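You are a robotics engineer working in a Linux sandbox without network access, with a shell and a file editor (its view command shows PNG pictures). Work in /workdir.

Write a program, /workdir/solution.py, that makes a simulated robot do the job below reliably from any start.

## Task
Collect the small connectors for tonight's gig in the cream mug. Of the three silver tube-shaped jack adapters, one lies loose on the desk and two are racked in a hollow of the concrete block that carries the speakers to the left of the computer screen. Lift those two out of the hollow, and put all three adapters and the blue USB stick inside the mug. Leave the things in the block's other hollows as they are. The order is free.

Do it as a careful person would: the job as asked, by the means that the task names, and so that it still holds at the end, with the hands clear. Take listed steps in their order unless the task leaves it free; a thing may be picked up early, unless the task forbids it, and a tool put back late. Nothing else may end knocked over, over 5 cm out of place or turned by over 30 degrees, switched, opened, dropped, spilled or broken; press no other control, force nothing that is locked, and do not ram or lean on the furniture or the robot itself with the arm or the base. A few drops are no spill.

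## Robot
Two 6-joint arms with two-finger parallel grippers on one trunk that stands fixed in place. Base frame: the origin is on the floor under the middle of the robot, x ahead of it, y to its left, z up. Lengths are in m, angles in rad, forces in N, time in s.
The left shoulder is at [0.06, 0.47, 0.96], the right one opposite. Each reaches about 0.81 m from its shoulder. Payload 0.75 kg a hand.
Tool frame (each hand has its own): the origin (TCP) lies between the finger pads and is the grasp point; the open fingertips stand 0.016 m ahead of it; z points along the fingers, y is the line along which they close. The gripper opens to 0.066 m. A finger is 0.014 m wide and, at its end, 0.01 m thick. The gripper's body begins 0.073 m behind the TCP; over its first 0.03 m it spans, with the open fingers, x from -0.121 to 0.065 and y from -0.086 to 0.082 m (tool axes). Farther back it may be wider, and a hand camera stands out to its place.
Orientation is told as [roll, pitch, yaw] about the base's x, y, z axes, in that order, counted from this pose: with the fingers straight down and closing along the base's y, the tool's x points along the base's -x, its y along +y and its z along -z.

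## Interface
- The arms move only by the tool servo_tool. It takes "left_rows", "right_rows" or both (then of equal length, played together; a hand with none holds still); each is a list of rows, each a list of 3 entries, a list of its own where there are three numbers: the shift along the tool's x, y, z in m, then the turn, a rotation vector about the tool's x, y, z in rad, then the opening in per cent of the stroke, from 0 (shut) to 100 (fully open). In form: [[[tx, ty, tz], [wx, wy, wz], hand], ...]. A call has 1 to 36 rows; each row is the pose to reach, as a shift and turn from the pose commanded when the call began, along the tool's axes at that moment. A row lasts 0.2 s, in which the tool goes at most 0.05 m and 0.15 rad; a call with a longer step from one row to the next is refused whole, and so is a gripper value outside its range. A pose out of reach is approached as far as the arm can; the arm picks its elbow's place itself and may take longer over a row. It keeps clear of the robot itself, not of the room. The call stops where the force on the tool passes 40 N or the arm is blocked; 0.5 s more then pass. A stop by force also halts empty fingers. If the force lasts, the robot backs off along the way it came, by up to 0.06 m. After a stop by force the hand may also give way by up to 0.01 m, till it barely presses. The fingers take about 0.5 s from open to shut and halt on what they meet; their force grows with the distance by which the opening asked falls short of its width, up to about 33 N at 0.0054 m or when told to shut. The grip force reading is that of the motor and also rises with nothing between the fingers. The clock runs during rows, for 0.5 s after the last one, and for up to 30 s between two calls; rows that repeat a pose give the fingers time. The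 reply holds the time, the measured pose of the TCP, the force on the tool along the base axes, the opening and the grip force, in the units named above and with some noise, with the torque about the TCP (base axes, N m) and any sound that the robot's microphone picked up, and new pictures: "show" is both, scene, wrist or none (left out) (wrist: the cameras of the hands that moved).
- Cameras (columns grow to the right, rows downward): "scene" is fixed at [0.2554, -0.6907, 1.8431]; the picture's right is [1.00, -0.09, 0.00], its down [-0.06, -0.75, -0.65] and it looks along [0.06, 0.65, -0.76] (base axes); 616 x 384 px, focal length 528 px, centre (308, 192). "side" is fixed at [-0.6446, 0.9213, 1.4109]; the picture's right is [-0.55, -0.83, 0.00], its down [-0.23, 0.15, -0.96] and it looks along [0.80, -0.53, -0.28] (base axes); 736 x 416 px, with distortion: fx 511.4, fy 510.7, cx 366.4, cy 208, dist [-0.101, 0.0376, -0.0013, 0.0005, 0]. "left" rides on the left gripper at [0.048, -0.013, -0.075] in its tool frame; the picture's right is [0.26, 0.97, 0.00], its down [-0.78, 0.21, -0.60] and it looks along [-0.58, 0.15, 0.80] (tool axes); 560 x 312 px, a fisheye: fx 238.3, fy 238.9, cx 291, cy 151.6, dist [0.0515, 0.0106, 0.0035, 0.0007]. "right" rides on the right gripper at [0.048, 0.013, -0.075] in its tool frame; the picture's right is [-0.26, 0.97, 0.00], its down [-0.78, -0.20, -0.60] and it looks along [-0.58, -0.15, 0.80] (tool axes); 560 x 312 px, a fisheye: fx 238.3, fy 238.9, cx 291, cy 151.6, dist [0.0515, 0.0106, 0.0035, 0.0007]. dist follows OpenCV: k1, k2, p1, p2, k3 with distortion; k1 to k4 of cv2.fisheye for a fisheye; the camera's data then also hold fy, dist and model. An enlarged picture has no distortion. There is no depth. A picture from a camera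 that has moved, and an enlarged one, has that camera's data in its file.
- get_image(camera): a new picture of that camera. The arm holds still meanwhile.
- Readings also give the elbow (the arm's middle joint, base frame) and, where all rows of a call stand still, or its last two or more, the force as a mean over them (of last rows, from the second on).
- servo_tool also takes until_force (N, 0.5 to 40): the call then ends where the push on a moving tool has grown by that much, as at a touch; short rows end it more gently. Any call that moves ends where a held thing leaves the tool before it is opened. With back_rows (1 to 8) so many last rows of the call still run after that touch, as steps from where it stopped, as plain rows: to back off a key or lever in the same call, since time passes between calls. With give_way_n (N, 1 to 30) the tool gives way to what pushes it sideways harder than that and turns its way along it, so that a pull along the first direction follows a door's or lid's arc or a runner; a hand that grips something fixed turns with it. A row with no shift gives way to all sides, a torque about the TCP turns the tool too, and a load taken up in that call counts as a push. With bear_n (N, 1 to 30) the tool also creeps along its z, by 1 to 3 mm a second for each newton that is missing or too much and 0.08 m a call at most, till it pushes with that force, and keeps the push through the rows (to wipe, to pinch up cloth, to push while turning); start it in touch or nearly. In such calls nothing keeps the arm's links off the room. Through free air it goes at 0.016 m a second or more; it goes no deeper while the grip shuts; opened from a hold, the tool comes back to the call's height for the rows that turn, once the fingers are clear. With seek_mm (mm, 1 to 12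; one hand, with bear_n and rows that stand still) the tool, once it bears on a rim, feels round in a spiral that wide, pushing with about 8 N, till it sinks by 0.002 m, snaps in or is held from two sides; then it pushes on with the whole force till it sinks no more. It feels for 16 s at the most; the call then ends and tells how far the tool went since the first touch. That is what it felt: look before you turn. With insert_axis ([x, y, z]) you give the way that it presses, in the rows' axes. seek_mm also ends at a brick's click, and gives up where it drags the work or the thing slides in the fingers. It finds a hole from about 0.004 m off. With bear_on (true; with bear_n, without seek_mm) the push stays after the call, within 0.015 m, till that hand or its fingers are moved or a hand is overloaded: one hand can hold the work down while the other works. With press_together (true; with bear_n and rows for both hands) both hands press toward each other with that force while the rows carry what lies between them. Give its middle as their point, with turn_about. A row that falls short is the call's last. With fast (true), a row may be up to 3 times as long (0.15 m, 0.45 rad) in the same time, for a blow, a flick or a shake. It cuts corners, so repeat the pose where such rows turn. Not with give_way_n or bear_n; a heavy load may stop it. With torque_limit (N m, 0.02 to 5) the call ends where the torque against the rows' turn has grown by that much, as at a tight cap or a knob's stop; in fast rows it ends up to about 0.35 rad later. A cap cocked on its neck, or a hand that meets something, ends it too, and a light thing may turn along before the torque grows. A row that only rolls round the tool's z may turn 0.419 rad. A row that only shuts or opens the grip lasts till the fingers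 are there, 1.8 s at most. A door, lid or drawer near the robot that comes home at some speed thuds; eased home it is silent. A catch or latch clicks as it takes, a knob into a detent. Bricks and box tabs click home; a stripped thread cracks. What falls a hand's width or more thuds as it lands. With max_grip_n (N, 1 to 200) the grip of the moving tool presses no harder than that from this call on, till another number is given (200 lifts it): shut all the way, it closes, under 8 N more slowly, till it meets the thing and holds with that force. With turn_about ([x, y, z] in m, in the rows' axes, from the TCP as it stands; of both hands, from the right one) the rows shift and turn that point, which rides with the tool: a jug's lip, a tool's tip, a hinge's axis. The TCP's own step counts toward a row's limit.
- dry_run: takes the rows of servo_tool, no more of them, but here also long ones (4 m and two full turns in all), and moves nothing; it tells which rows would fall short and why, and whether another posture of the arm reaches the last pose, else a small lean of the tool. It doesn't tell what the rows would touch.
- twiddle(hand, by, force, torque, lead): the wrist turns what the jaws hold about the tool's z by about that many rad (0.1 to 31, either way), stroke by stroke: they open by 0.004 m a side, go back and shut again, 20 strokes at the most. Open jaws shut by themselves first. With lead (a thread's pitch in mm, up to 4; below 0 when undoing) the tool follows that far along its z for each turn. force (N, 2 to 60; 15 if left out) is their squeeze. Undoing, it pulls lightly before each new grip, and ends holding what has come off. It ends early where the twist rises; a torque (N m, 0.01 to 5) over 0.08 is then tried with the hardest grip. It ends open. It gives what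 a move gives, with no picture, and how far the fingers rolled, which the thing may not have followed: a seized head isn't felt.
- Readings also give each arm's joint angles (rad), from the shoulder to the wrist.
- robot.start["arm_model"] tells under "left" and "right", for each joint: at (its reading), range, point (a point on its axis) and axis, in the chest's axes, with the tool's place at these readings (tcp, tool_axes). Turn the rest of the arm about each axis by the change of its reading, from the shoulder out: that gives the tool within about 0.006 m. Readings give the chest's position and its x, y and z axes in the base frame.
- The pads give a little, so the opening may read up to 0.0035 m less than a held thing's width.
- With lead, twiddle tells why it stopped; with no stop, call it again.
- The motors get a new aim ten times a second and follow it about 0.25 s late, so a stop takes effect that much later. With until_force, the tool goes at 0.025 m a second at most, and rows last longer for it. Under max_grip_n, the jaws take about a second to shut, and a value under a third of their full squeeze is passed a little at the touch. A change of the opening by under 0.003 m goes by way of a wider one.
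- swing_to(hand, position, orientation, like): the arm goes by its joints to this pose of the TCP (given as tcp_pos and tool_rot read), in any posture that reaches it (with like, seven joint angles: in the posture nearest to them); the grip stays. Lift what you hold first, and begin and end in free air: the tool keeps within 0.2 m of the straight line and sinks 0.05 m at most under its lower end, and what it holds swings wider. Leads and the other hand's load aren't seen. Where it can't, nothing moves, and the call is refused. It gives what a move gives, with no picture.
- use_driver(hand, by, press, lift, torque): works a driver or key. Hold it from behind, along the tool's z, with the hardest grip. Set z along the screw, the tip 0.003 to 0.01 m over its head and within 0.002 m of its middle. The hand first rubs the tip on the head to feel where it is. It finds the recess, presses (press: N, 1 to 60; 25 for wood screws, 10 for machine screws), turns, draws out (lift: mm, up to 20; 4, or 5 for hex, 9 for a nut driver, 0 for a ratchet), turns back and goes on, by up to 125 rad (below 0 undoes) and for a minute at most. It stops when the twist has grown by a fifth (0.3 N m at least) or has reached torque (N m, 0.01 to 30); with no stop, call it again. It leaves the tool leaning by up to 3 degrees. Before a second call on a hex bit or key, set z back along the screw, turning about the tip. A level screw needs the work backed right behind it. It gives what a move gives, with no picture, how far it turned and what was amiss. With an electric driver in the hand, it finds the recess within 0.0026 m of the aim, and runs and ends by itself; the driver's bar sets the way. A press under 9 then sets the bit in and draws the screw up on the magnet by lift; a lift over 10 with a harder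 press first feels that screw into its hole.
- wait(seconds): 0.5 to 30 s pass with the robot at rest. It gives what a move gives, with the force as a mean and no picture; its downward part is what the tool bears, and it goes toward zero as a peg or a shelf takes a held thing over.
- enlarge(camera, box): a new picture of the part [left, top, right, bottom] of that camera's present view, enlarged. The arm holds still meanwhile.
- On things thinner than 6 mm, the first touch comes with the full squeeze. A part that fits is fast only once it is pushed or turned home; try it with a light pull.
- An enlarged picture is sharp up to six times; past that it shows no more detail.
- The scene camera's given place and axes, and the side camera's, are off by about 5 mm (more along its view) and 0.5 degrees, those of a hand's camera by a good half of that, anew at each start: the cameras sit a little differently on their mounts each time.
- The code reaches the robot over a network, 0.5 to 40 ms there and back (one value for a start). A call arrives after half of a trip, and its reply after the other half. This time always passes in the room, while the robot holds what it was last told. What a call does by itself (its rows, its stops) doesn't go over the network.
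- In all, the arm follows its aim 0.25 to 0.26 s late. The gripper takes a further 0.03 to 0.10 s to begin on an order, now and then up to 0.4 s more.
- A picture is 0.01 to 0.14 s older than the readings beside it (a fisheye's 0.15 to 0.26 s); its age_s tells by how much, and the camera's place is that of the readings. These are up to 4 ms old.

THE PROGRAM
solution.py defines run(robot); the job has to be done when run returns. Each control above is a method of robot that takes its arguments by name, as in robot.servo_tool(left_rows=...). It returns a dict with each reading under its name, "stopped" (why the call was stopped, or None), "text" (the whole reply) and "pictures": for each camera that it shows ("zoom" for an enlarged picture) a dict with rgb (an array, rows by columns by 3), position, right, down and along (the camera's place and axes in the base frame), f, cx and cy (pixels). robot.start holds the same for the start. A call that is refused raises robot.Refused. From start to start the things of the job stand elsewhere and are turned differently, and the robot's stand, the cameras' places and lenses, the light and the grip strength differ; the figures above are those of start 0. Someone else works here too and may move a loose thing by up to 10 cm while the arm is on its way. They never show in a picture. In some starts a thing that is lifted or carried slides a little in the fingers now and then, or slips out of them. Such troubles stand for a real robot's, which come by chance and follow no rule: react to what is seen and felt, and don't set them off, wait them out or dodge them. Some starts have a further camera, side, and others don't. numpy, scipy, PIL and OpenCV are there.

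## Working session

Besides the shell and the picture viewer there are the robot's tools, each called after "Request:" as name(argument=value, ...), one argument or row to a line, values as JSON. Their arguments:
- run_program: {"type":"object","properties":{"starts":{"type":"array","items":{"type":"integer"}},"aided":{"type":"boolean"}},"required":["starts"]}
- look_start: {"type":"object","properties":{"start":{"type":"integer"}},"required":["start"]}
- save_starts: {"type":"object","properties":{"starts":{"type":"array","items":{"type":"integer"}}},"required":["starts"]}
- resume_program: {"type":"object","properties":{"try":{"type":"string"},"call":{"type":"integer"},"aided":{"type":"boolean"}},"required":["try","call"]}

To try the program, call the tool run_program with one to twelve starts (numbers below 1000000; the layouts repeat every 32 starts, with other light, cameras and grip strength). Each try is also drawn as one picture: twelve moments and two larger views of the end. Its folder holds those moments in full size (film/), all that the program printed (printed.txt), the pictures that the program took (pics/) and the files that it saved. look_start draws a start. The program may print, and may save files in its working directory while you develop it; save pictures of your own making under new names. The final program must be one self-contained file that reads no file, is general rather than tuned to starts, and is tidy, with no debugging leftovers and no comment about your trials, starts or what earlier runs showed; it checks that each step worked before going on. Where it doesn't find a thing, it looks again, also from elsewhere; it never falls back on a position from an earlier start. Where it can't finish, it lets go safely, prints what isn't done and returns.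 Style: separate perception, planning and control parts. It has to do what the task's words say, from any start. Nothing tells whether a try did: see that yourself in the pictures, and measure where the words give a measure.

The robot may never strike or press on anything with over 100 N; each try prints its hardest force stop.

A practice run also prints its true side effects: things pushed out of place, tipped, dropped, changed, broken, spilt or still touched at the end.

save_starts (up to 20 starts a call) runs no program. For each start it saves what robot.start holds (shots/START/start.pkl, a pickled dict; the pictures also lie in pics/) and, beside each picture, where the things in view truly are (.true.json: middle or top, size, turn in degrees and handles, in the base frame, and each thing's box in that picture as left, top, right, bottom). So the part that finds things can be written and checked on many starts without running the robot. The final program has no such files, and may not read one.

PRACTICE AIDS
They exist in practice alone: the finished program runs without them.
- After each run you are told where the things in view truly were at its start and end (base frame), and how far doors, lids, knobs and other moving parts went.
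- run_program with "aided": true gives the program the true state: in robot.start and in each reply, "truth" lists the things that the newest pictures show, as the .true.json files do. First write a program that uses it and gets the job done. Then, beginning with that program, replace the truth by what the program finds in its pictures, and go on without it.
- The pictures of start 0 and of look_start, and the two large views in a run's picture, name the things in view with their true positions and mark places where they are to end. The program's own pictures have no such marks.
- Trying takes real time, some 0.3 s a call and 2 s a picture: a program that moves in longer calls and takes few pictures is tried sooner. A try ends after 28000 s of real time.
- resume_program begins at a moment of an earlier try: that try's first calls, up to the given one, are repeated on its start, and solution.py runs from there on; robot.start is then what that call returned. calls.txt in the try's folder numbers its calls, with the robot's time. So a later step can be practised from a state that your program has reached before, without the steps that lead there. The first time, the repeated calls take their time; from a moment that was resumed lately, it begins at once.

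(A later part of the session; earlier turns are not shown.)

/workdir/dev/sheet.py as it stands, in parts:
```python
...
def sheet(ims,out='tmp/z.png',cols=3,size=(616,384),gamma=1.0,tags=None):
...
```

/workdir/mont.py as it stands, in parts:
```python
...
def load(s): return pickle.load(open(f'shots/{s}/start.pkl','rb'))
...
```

```bash
cd /workdir; cat tmp/t.py; cat dev/e3.py dev/e4.py; ls runs/006_start6 runs/006_start6/* | head -80; cat shots/0/pics/*left.true.json | head -80
```

```text
exec(open('dev/xlib.py').read()); exec(open('dev/xvis.py').read())
import sys; sys.path.insert(0,'dev'); from sheet import sheet
def toolcam(p):
    q=dict(p); R=p['R']; q['position']=R.T@(p['position']-p['tcp'])
    for k in('right','down','along'): q[k]=R.T@p[k]
    return q
pics=[]
for k,s in enumerate((3,10,14)):
    d=pickle.load(open(f'runs/007_start{s}/data.pkl','rb'))
    for p in d['pics']:
        q=toolcam(p); q['k']=k; pics.append(q)
for l in d['log']:
    if l[0]=='q':
        r=l[4]; Rr=Rot.from_euler('xyz',r['left_tool_rot']).as_matrix()@R0; qm=ik(r['left_tcp_pos'],Rr)[0]
        print(np.round((ik(l[2],l[3])[0]-qm)*1e3,1),np.round((ik(l[2],l[3])[0]-np.delete(r['left_joint angles'],2))*1e3,1))
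cm={k:np.mean([p[k] for p in pics],0) for k in('position','right','down','along')}; cm['position']=np.array([.0484,-.0128,-.0747])
for p in pics: p.update(cm); p['im']=gaussian_filter(p['rgb'].astype(float),(.6,.6,0))
names='x0 w0 m s t0 k xb db rb g0 m2'.split()
th0=np.array([.004,.005,.184,.10,.0014,.365,.0137,.0655,.0095,0,.40])
sig=np.array([.003,.0003,.01,.01,.0003,.02,.001,.001,.001,.0005,.01])
def edges(th,g,sg):
    x0,w0,m,s,t0,k,xb,db,rb,g0,m2=th; yi=lambda d:g/2+g0+s*d; out=[]
    d=np.linspace(.002,.04,16); out.append(np.column_stack([x0+w0+m*d,sg*(yi(d)+t0+k*d),.016-d]))
    if sg>0 or g>.015:
        d=np.linspace(.002,.06,24); out.append(np.column_stack([x0-w0-m2*d,sg*yi(d),.016-d]))
    if g>.03 or (sg>0 and g>.01):
        x=np.linspace(-.7,.7,5)*w0; out.append(np.column_stack([x0+x,0*x+sg*yi(0),0*x+.016]))
    if g<.01: out=out[:1]
    return out
def bump(th,g,sg,cam):
    x0,w0,m,s,t0,k,xb,db,rb,g0,m2=th; c=np.array([x0+xb,.016-db]); v=cam[[0,2]]-c; a=np.arctan2(v[1],v[0])+np.arccos(rb/np.linalg.norm(v))
    y=g/2+np.linspace(.02,.024,5); return np.column_stack([0*y+c[0]+rb*np.cos(a),sg*y,0*y+c[1]+rb*np.sin(a)])
def model(x,p,usebump):
    th=x[:11]; q=moved(p,x[11+6*p['k']:17+6*p['k']],p['position']); E=[]
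    for sg in(1,-1):
        E+=edges(th,p['open'],sg)
        if usebump and (sg>0 or p['open']<.05): E.append(bump(th,p['open'],sg,q['position']))
    return [proj(q,e) for e in E]
x=np.r_[th0,np.zeros(18)]
def sample(p,E,rg):
    a=np.vstack(E); t=np.vstack([np.gradient(e,axis=0) for e in E]); t/=np.linalg.norm(t,axis=1)[:,None]; n=np.column_stack([t[:,1],-t[:,0]])
    sc=p['f']/238; s=np.arange(-rg*sc-1,rg*sc+1.01,.25); S=a[:,None]+s[None,:,None]*n[:,None]
    v=np.stack([map_coordinates(p['im'][...,c],[S[...,1],S[...,0]],order=1,mode='nearest') for c in range(3)],-1); g=np.linalg.norm(v[:,8:]-v[:,:-8],axis=2); k=g.argmax(1)
    H,W=p['rgb'].shape[:2]; ok=(a[:,0]>3)&(a[:,0]<W-3)&(a[:,1]>3)&(a[:,1]<H-3)
    return a+s[4:-4][k][:,None]*n,n,np.clip(g.max(1)/40,0,1)*ok*(k>0)*(k<g.shape[1]-1)/sc**.5
for it,rg in enumerate((14,12,9,6,5,4,3,2,1.5,1.2)):
    ub=False; T=[sample(p,model(x,p,ub),rg*(1)) for p in pics]
    def f(x):
        e=np.concatenate([w*((np.vstack(model(x,p,ub))-tg)*n).sum(1) for p,(tg,n,w) in zip(pics,T)]); c=max(.4,rg/3)
        return np.r_[np.sign(e)*c*np.sqrt(np.log1p((e/c)**2)),c*2*(x[:11]-th0)/sig,c*2*x[11:]/np.tile([.005]*3+[.003]*3,3)]
    r=least_squares(f,x,x_scale=np.r_[sig,[.003]*18],max_nfev=8); x=r.x
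print({a:float(b) for a,b in zip(names,np.round(x[:11],5))}); print(x[11:].reshape(3,6)*1e3,np.median(abs(r.fun)))
ims=[]
for p in [pics[i] for i in (7,10,14,19)]:
    im=cv2.resize(p['rgb'],None,fx=2,fy=2)
    for u in np.vstack(model(x,p,True)): cv2.circle(im,tuple(np.round(u*2+.5).astype(int)),2,(0,255,0),-1)
    ims.append(im)
sheet(ims,cols=2,size=(700,390),gamma=.7)
def qgo(A,q,n=2,hold=1):
    q0=ik(A.cp,A.cR)[0]; ps=[fk(q0+(q-q0)*i/n) for i in range(1,n+1)]; ps+=[ps[-1]]*hold
    rows=[[list(A.cR.T@(a-A.cp)),list(lg(A.cR.T@b)),A.grip] for a,b in ps]
    r=A.robot.servo_tool(**{A.hand+'_rows':rows}); A.cp,A.cR=ps[-1]; A.take(r)
    A.log.append(('q',A.hand,A.cp.copy(),A.cR.copy(),{a:b for a,b in r.items() if a!='pictures'}))
def cycle(L):
    q=ik(L.cp,L.cR)[0]; L.log.append(('mark',))
    a=np.array([.012,.04,.03,.02,.02,.02])*[1,1,-1,1,-1,1]
    for k in (-1,-1.2,-1.3,1,1.2,1.3,0): qgo(L,q+k*a)
    L.log.append(('end',))
def run(robot):
    e=Ex(robot); L=e.L
    e.Rt.go([.25,-.55,1.15],rpy(0,0,0),fix=0)
    ad=np.array([t['centre'] for t in things(robot.start,'jack adapter') if t['centre'][2]>.9])
    lo=np.array([t['centre'] for t in things(robot.start,'jack adapter') if t['centre'][2]<.9][0])
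    C=ad.mean(0); n=np.array([np.cos(.49),np.sin(.49),0]); M=C-.024*n
    cycle(L)
    for th,d,up in ((50,.2,.03),(25,.2,.06),(25,.1,.03),(25,.055,.025)):
        R=rack_frame(th); P=M-n*d+[0,0,up]
        jmove(L,P,R,fix=1)
        p=e.pic('left',f'view{d}')
        if d==.1: cycle(L)
    jmove(L,M-n*.15+[0,0,.03],R,fix=0)
    for pitch,h in ((20,.17),(30,.12)):
        jmove(L,lo+[0,.02,h],rpy(0,-pitch,0),fix=1); e.pic('left','desk')
    cycle(L)
    e.save()
def run(robot):
    e=Ex(robot); L=e.L
    e.Rt.go([.25,-.55,1.15],rpy(0,0,0),fix=0)
    P=np.array([.3,.62,1.1]); R=rpy(0,-62,62)
    r=robot.swing_to(hand='left',position=list(P),orientation=[0,-np.radians(62),np.radians(62)]); L.take(r); L.cp,L.cR=P,R; L.rep('swing')
    cycle(L)
    for g in (100,60,30,0):
        L.set_grip(g); L.take(robot.wait(seconds=.5)); e.pic('left',f'g{g}')
        if g in(100,30,0): e.zoom('left',[200,30,380,150],f'z{g}')
    L.set_grip(100)
    e.save()
runs/006_start6/calls.txt
runs/006_start6/data.pkl
runs/006_start6/film.png
runs/006_start6/printed.txt
runs/006_start6/solution.py

runs/006_start6:
calls.txt
data.pkl
film
film.png
pics
printed.txt
solution.py

runs/006_start6/film:
00_0s.png
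01_5s.png
02_11s.png
03_11s.png
04_16s.png
05_22s.png
06_27s.png
07_33s.png
08_38s.png
09_38s.png
10_44s.png
11_46s.png

runs/006_start6/pics:
000_left.json
000_left.png
000_right.json
000_right.png
000_scene.json
000_scene.png
000_side.json
000_side.png
015_left.json
015_left.png
018_left.json
018_left.png
022_left.json
022_left.png
033_left.json
033_left.png
038_left.json
038_left.png
042_left.json
042_left.png
{"time_s": 0.0, "things": [{"name": "jack adapter", "centre": [0.592, 0.283, 1.0], "size": [0.013, 0.011, 0.048], "yaw": -58.0, "tilt": 90, "foot_top_z": [0.994, 1.005]}, {"name": "mug", "centre": [0.379, -0.068, 0.847], "size": [0.116, 0.078, 0.095], "yaw": -79.0, "tilt": 0, "foot_top_z": [0.8, 0.895], "handles": [[0.39, -0.12, 0.855]]}, {"name": "jack adapter", "centre": [0.614, 0.25, 1.0], "size": [0.013, 0.011, 0.048], "yaw": -60.0, "tilt": 90, "foot_top_z": [0.994, 1.005]}, {"name": "jack adapter", "centre": [0.424, 0.13, 0.806], "size": [0.013, 0.011, 0.048], "yaw": -90.0, "tilt": 90, "foot_top_z": [0.8, 0.811], "box": [8, 10, 22, 40]}, {"name": "usb stick", "centre": [0.496, 0.07, 0.804], "size": [0.018, 0.009, 0.052], "yaw": -90.0, "tilt": 90, "foot_top_z": [0.8, 0.809], "box": [2, 46, 13, 70]}, {"name": "floor lamp switch", "centre": [0.535, 0.93, 0.991], "moves": "turns", "axis": [0.0, 1.0, 0.0], "pivot": [0.537, 0.93, 0.99], "now": 24.0, "shut_open": [0.0, 24.0]}, {"name": "ctrl key", "centre": [0.39, -0.289, 0.807], "moves": "slides", "axis": [0.09, 0.0, -1.0], "now": -0.0, "shut_open": [0.0, 0.002]}, {"name": "shift key", "centre": [0.408, -0.299, 0.809], "moves": "slides", "axis": [0.09, 0.0, -1.0], "now": -0.0, "shut_open": [0.0, 0.002]}, {"name": "caps key", "centre": [0.426, -0.295, 0.81], "moves": "slides", "axis": [0.09, 0.0, -1.0], "now": -0.0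, "shut_open": [0.0, 0.002]}, {"name": "interface link button", "centre": [0.525, -0.129, 0.836], "moves": "slides", "axis": [0.2, 0.0, -0.98], "now": -0.0, "shut_open": [0.0, 0.002]}, {"name": "interface mute button", "centre": [0.525, -0.164, 0.836], "moves": "slides", "axis": [0.2, 0.0, -0.98], "now": -0.0, "shut_open": [0.0, 0.002]}, {"name": "tab key", "centre": [0.444, -0.293, 0.812], "moves": "slides", "axis": [0.09, 0.0, -1.0], "now": -0.0, "shut_open": [0.0, 0.002]}, {"name": "piano g 2 key", "centre": [0.342, -0.142, 0.73], "moves": "turns", "axis": [0.0, -1.0, 0.0], "pivot": [0.483, -0.143, 0.738], "now": -0.0, "shut_open": [0.0, 3.0]}, {"name": "piano f 2 key", "centre": [0.341, -0.119, 0.73], "moves": "turns", "axis": [0.0, -1.0, 0.0], "pivot": [0.483, -0.119, 0.738], "now": -0.0, "shut_open": [0.0, 3.0]}, {"name": "piano a 2 key", "centre": [0.342, -0.167, 0.73], "moves": "turns", "axis": [0.0, -1.0, 0.0], "pivot": [0.483, -0.166, 0.738], "now": -0.0, "shut_open": [0.0, 3.0]}, {"name": "piano e 2 key", "centre": [0.342, -0.096, 0.73], "moves": "turns", "axis": [0.0, -1.0, 0.0], "pivot": [0.483, -0.096, 0.738], "now": -0.0, "shut_open": [0.0, 3.0]}]}
```

View /workdir/start0/pics/000_scene.png

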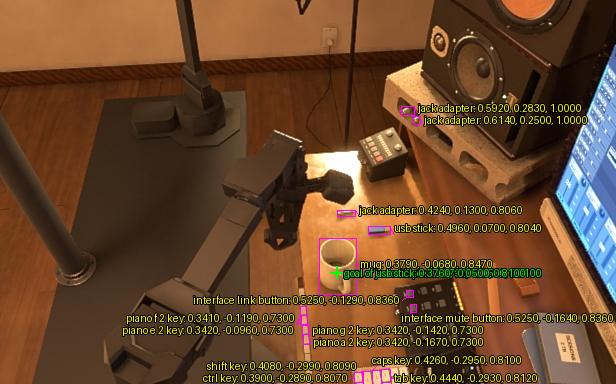

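View /workdir/tmp/z.png

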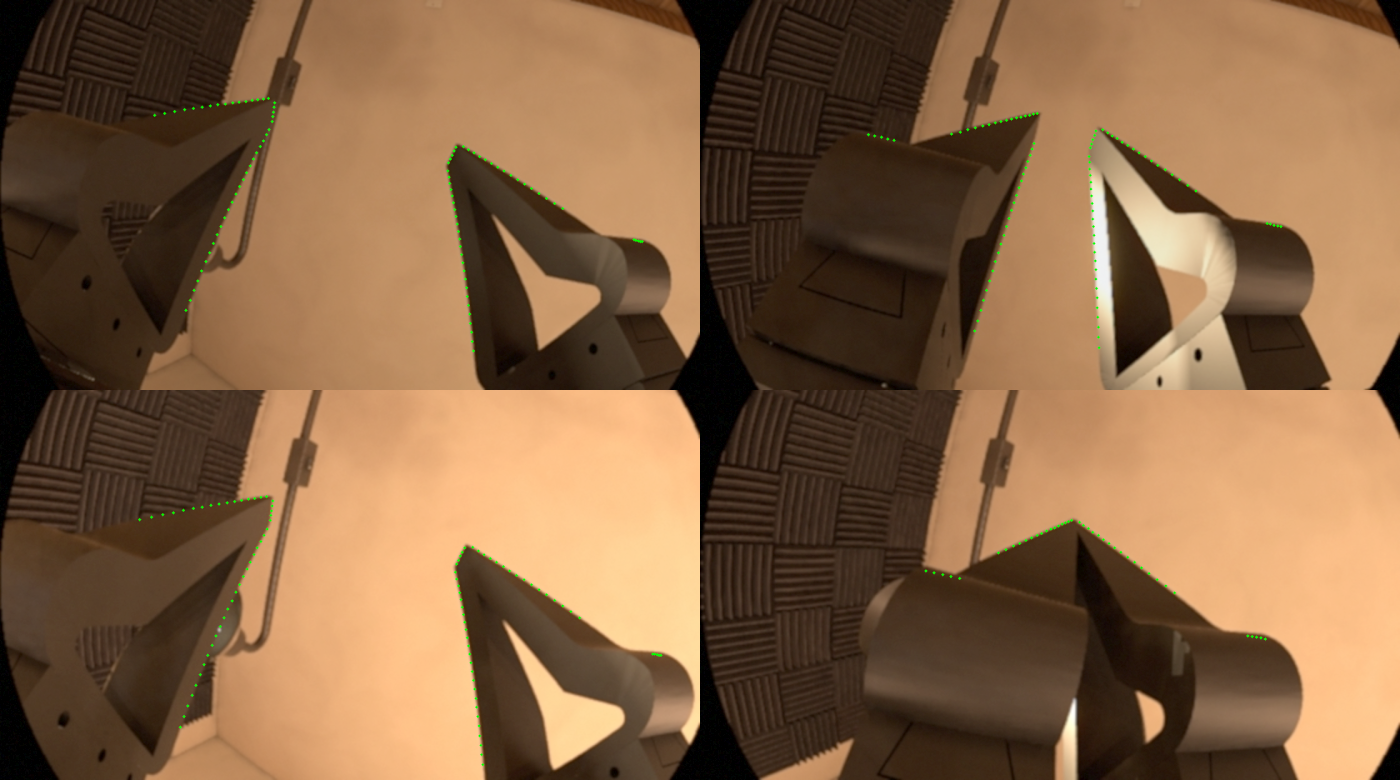

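```bash
cd /workdir; python3 - <<'E'
import pickle,sys
sys.path.insert(0,'dev'); from sheet import sheet
ims=[];tags=[]
for r in ('006_start32','006_start6'):
    d=pickle.load(open(f'runs/{r}/data.pkl','rb'))
    for p in d['pics']: ims.append(p['rgb']); tags.append(r[4:]+p['tag'])
sheet(ims,cols=3,size=(560,312),tags=tags,gamma=.85)
E
python3 - <<'E'
import json,glob
import numpy as np
for s in range(32):
    seen={}
    for f in glob.glob(f'/workdir/shots/{s}/pics/*.true.json'):
        for t in json.load(open(f))['things']:
            if t['name'] in('jack adapter','usb stick','mug'): seen[(t['name'],tuple(t['centre']))]=t
    print(s,' '.join(f"{k[0][:3]}{list(k[1][:2])}@{t['yaw']:.0f}" for k,t in sorted(seen.items())))
E
```

```text
0 jac[0.424, 0.13]@-90 jac[0.592, 0.283]@-58 jac[0.614, 0.25]@-60 mug[0.379, -0.068]@-79 usb[0.496, 0.07]@-90
1 jac[0.524, 0.13]@-90 jac[0.692, 0.283]@-58 jac[0.714, 0.25]@-60 mug[0.464, 0.033]@-85 usb[0.596, 0.07]@-90
2 jac[0.474, 0.18]@-90 jac[0.642, 0.333]@-58 jac[0.664, 0.3]@-60 mug[0.426, 0.073]@24 usb[0.546, 0.12]@-90
3 jac[0.474, 0.13]@-90 jac[0.642, 0.283]@-58 jac[0.664, 0.25]@-60 mug[0.461, -0.057]@33 usb[0.546, 0.07]@-90
4 jac[0.474, 0.13]@-90 jac[0.642, 0.283]@-58 jac[0.664, 0.25]@-60 mug[0.446, 0.039]@91 usb[0.546, 0.07]@-90
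5 jac[0.424, 0.18]@-90 jac[0.592, 0.333]@-58 jac[0.614, 0.3]@-60 mug[0.397, -0.054]@-154 usb[0.496, 0.12]@-90
6 jac[0.524, 0.13]@-90 jac[0.692, 0.283]@-58 jac[0.714, 0.25]@-60 mug[0.488, -0.03]@132 usb[0.596, 0.07]@-90
7 jac[0.474, 0.13]@-90 jac[0.642, 0.283]@-58 jac[0.664, 0.25]@-60 mug[0.4, -0.062]@56 usb[0.546, 0.07]@-90
8 jac[0.424, 0.08]@-90 jac[0.592, 0.233]@-58 jac[0.614, 0.2]@-60 mug[0.343, 0.056]@88 usb[0.496, 0.02]@-90
9 jac[0.524, 0.18]@-90 jac[0.692, 0.333]@-58 jac[0.714, 0.3]@-60 mug[0.485, 0.039]@-140 usb[0.596, 0.12]@-90
10 jac[0.474, 0.13]@-90 jac[0.642, 0.283]@-58 jac[0.664, 0.25]@-60 mug[0.428, 0.01]@-62 usb[0.546, 0.07]@-90
11 jac[0.424, 0.13]@-90 jac[0.592, 0.283]@-58 jac[0.614, 0.25]@-60 mug[0.386, -0.008]@15 usb[0.496, 0.07]@-90
12 jac[0.524, 0.13]@-90 jac[0.692, 0.283]@-58 jac[0.714, 0.25]@-60 mug[0.456, -0.052]@-32 usb[0.596, 0.07]@-90
13 jac[0.474, 0.13]@-90 jac[0.642, 0.283]@-58 jac[0.664, 0.25]@-60 mug[0.456, -0.02]@177 usb[0.546, 0.07]@-90
14 jac[0.474, 0.13]@-90 jac[0.642, 0.283]@-58 jac[0.664, 0.25]@-60 mug[0.409, -0.044]@-131 usb[0.546, 0.07]@-90
15 jac[0.474, 0.13]@-90 jac[0.642, 0.283]@-58 jac[0.664, 0.25]@-60 mug[0.393, 0.007]@-74 usb[0.546, 0.07]@-90
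16 jac[0.524, 0.48]@-90 jac[0.692, 0.633]@-58 jac[0.714, 0.6]@-60 mug[0.477, 0.374]@-111 usb[0.596, 0.42]@-90
17 jac[0.474, 0.13]@-90 jac[0.642, 0.283]@-58 jac[0.664, 0.25]@-60 mug[0.415, 0.053]@3 usb[0.546, 0.07]@-90
18 jac[0.474, 0.18]@-90 jac[0.642, 0.333]@-58 jac[0.664, 0.3]@-60 mug[0.417, 0.019]@95 usb[0.546, 0.12]@-90
19 jac[0.474, 0.13]@-90 jac[0.642, 0.283]@-58 jac[0.664, 0.25]@-60 mug[0.399, -0.004]@-4 usb[0.546, 0.07]@-90
20 jac[0.574, 0.23]@-90 jac[0.742, 0.383]@-58 jac[0.764, 0.35]@-60 mug[0.556, 0.077]@113 usb[0.646, 0.17]@-90
21 jac[0.424, 0.13]@-90 jac[0.592, 0.283]@-58 jac[0.614, 0.25]@-60 mug[0.403, -0.078]@169 usb[0.496, 0.07]@-90
22 jac[0.524, 0.18]@-90 jac[0.692, 0.333]@-58 jac[0.714, 0.3]@-60 mug[0.471, 0.029]@159 usb[0.596, 0.12]@-90
23 jac[0.474, 0.13]@-90 jac[0.642, 0.283]@-58 jac[0.664, 0.25]@-60 mug[0.446, -0.023]@128 usb[0.546, 0.07]@-90
24 jac[0.424, 0.08]@-90 jac[0.592, 0.233]@-58 jac[0.614, 0.2]@-60 mug[0.375, -0.115]@-18 usb[0.496, 0.02]@-90
25 jac[0.524, 0.13]@-90 jac[0.692, 0.283]@-58 jac[0.714, 0.25]@-60 mug[0.48, -0.059]@102 usb[0.596, 0.07]@-90
26 jac[0.424, 0.13]@-90 jac[0.592, 0.283]@-58 jac[0.614, 0.25]@-60 mug[0.38, -0.001]@-156 usb[0.496, 0.07]@-90
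27 jac[0.474, 0.18]@-90 jac[0.642, 0.333]@-58 jac[0.664, 0.3]@-60 mug[0.447, 0.015]@107 usb[0.546, 0.12]@-90
28 jac[0.474, 0.13]@-90 jac[0.642, 0.283]@-58 jac[0.664, 0.25]@-60 mug[0.456, -0.056]@30 usb[0.546, 0.07]@-90
29 jac[0.474, 0.13]@-90 jac[0.642, 0.283]@-58 jac[0.664, 0.25]@-60 mug[0.419, 0.01]@29 usb[0.546, 0.07]@-90
30 jac[0.424, 0.13]@-90 jac[0.592, 0.283]@-58 jac[0.614, 0.25]@-60 mug[0.355, -0.003]@172 usb[0.496, 0.07]@-90
31 jac[0.474, 0.23]@-90 jac[0.642, 0.383]@-58 jac[0.664, 0.35]@-60 mug[0.409, -0.004]@-67 usb[0.546, 0.17]@-90
```

View /workdir/tmp/z.png

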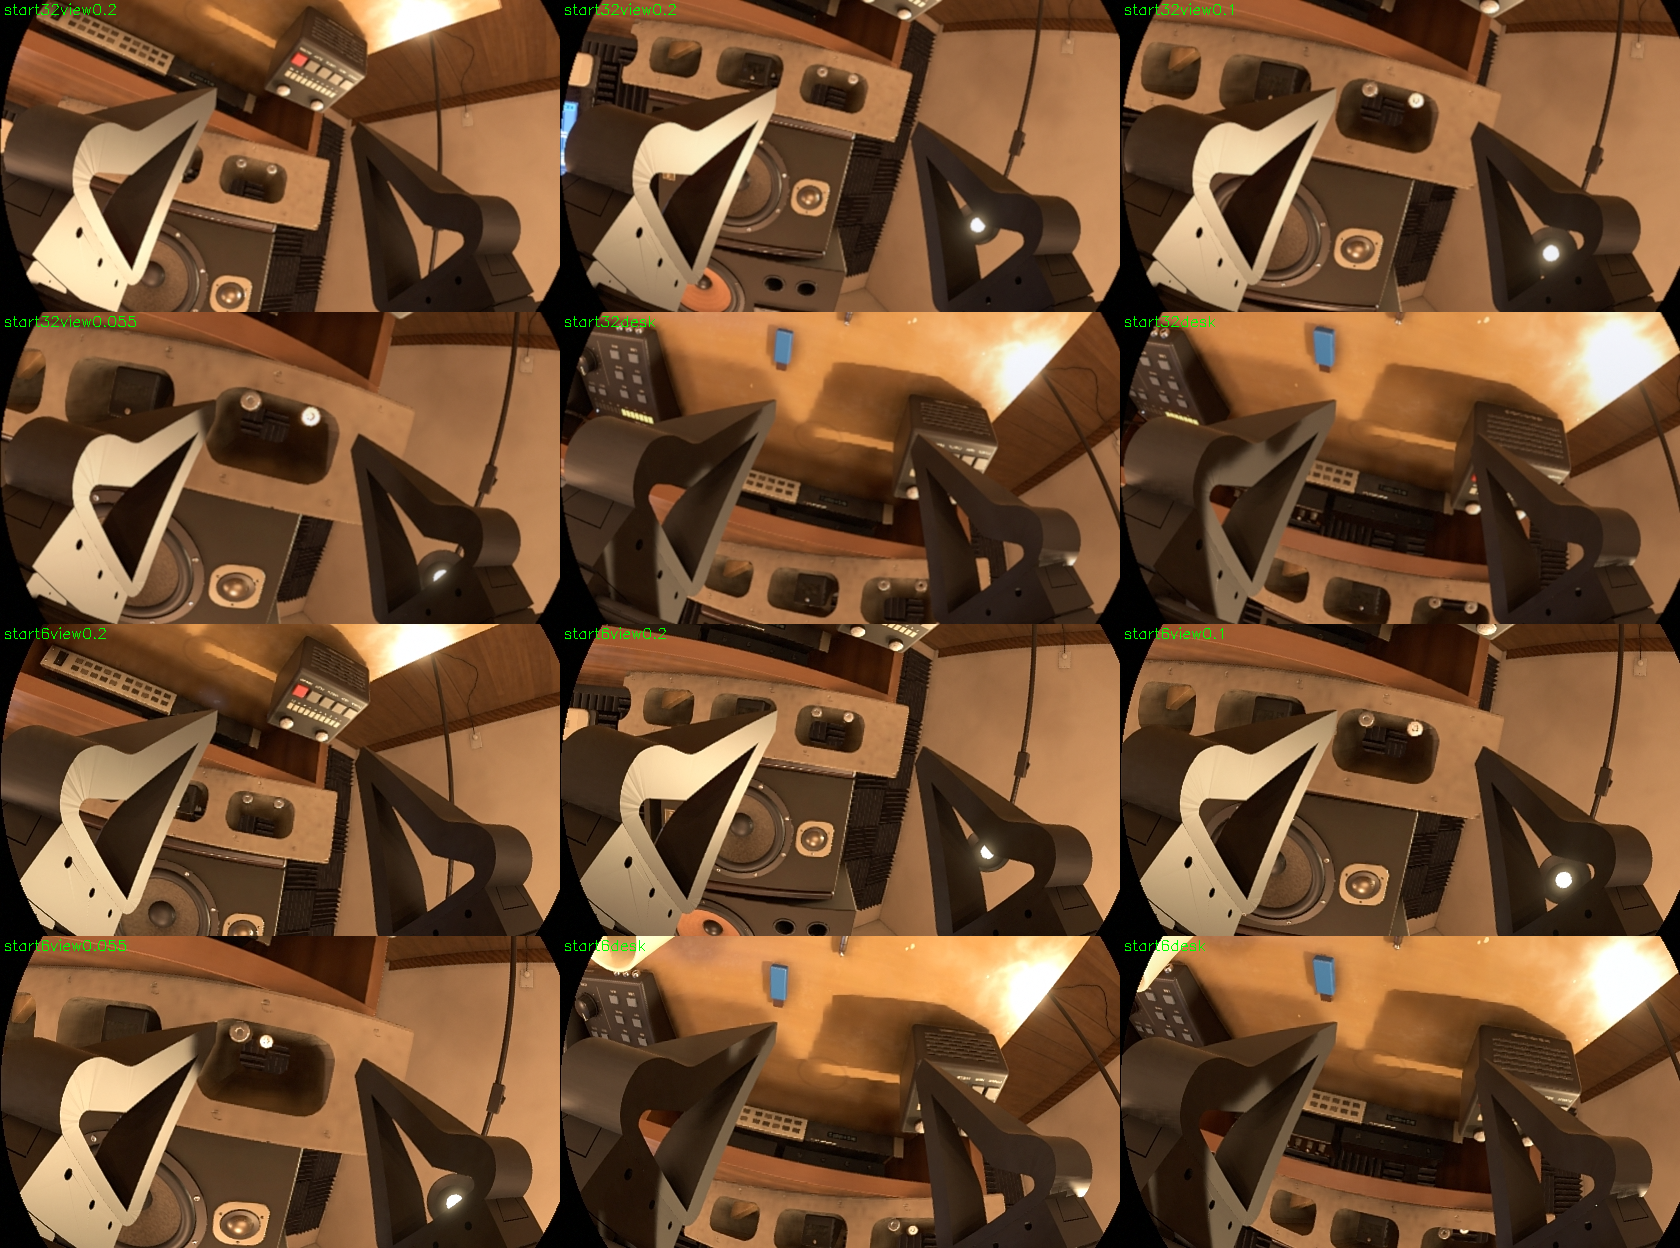

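```bash
cd /workdir; python3 - <<'E'
import json,glob,re
seen={}
for s in (0,11,21,26,30):
    for f in glob.glob(f'/workdir/shots/{s}/pics/*.true.json'):
        for t in json.load(open(f))['things']:
            if 'key' in t['name']: continue
            seen.setdefault(t['name'],t)
for k,t in seen.items(): print(k,t.get('centre'),t.get('size'),t.get('yaw'),t.get('moves',''))
import pickle
d=pickle.load(open('runs/006_start32/data.pkl','rb'))
n={}
for l in d['log']:
    if len(l)>4:
        for t in l[4].get('truth',[]):
            if 'key' not in t['name'] and t['name'] not in seen: n[t['name']]=t
for k,t in n.items(): print('+',k,t.get('centre'),t.get('size'),t.get('yaw'),t.get('moves',''))
print(d['log'][-2][4]['text'])
E
cat runs/006_start6/printed.txt | tail -30
```

```text
jack adapter [0.592, 0.283, 1.0] [0.013, 0.011, 0.048] -58.0 
mug [0.379, -0.068, 0.847] [0.116, 0.078, 0.095] -79.0 
usb stick [0.496, 0.07, 0.804] [0.018, 0.009, 0.052] -90.0 
floor lamp switch [0.535, 0.93, 0.991] None None turns
interface link button [0.525, -0.129, 0.836] None None slides
interface mute button [0.525, -0.164, 0.836] None None slides
interface level dial [0.538, -0.231, 0.846] None None turns
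+ recorder record button [0.522, 0.242, 0.875] None None slides
+ recorder play button [0.518, 0.26, 0.875] None None slides
+ recorder check button [0.514, 0.278, 0.875] None None slides
+ recorder new button [0.51, 0.296, 0.875] None None slides
+ recorder power button [0.506, 0.314, 0.875] None None slides
+ pocket tuner [0.661, 0.176, 1.013] [0.04, 0.036, 0.038] -59.0 
+ portable recorder [0.538, 0.283, 0.848] [0.104, 0.1, 0.096] -78.0 
+ concrete block [0.743, 0.219, 1.018] [0.397, 0.26, 0.092] -62.0 
+ wooden wedge [0.701, 0.069, 1.006] [0.012, 0.062, 0.025] -130.0 
+ active speaker [0.788, 0.22, 1.184] [0.33, 0.246, 0.24] -68.0 
+ router input 1 button [0.784, 0.105, 0.832] None None slides
+ interface cut button [0.556, -0.129, 0.842] None None slides
+ interface 48v button [0.586, -0.13, 0.848] None None slides
time: 45.6
left_tcp_pos: [0.4218, 0.1469, 0.9083]
left_tool_rot: [0.024, -0.51, -0.016]
left_force: [9.3, -12.7, -4.4]
left_ft_torque: [-0.45, -0.05, -0.16]
left_opening: 0.066
left_gripper_force: 0.1
left_joint angles: [0.89, 0.337, 0.0, 1.724, -0.552, 0.836, 1.204]
left_elbow: [0.1593, 0.3479, 1.22]
right_tcp_pos: [0.2504, -0.5537, 1.1487]
right_tool_rot: [0.014, -0.005, -0.003]
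right_force: [-0.9, 1.6, -0.7]
right_ft_torque: [-0.03, -0.03, -0.03]
right_opening: 0.0659
right_gripper_force: 0.1
right_joint angles: [-0.428, -0.45, 0.0, 1.707, 0.016, 1.887, -0.421]
right_elbow: [-0.0103, -0.4384, 1.2542]
left joints allow a turn about the tool's z of: [4.189, -1.745]
chest position: [-0.0001, 0.0001, 0.96]
chest axes: [[1.0, 0.0, 0.0], [0.0, 1.0, 0.0], [0.0, 0.0, 1.0]]
```

```bash
cd /workdir; cat > tmp/a.py <<'E'
exec(open('dev/xlib.py').read()); exec(open('dev/xvis.py').read())
import sys; sys.path.insert(0,'dev'); from sheet import sheet
d=pickle.load(open('runs/005_start19/data.pkl','rb'))
print([(i,p['tag'],p['rgb'].shape) for i,p in enumerate(d['pics'])])
P=d['pics']
sheet([p['rgb'] for p in P][:12],tags=[p['tag'] for p in P],cols=4,size=(420,300),gamma=.8)
E
python3 tmp/a.py
```

```text
[(0, 'scenehollow', (384, 616, 3)), (1, 'sceneblock', (384, 616, 3)), (2, 'sidehollow', (416, 736, 3)), (3, 'sideblock', (416, 736, 3)), (4, 'view0.2', (312, 560, 3)), (5, 'zoom0.2', (560, 560, 3)), (6, 'view0.12', (312, 560, 3)), (7, 'zoom0.12', (560, 560, 3)), (8, 'view0.06', (312, 560, 3)), (9, 'zoom0.06', (560, 560, 3)), (10, 'view0.04', (312, 560, 3)), (11, 'zoom0.04', (560, 560, 3)), (12, 'near', (384, 616, 3)), (13, 'near', (416, 736, 3)), (14, 'g33', (312, 560, 3)), (15, 'g33z', (560, 560, 3)), (16, 'g0', (312, 560, 3)), (17, 'g0z', (560, 560, 3))]
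```

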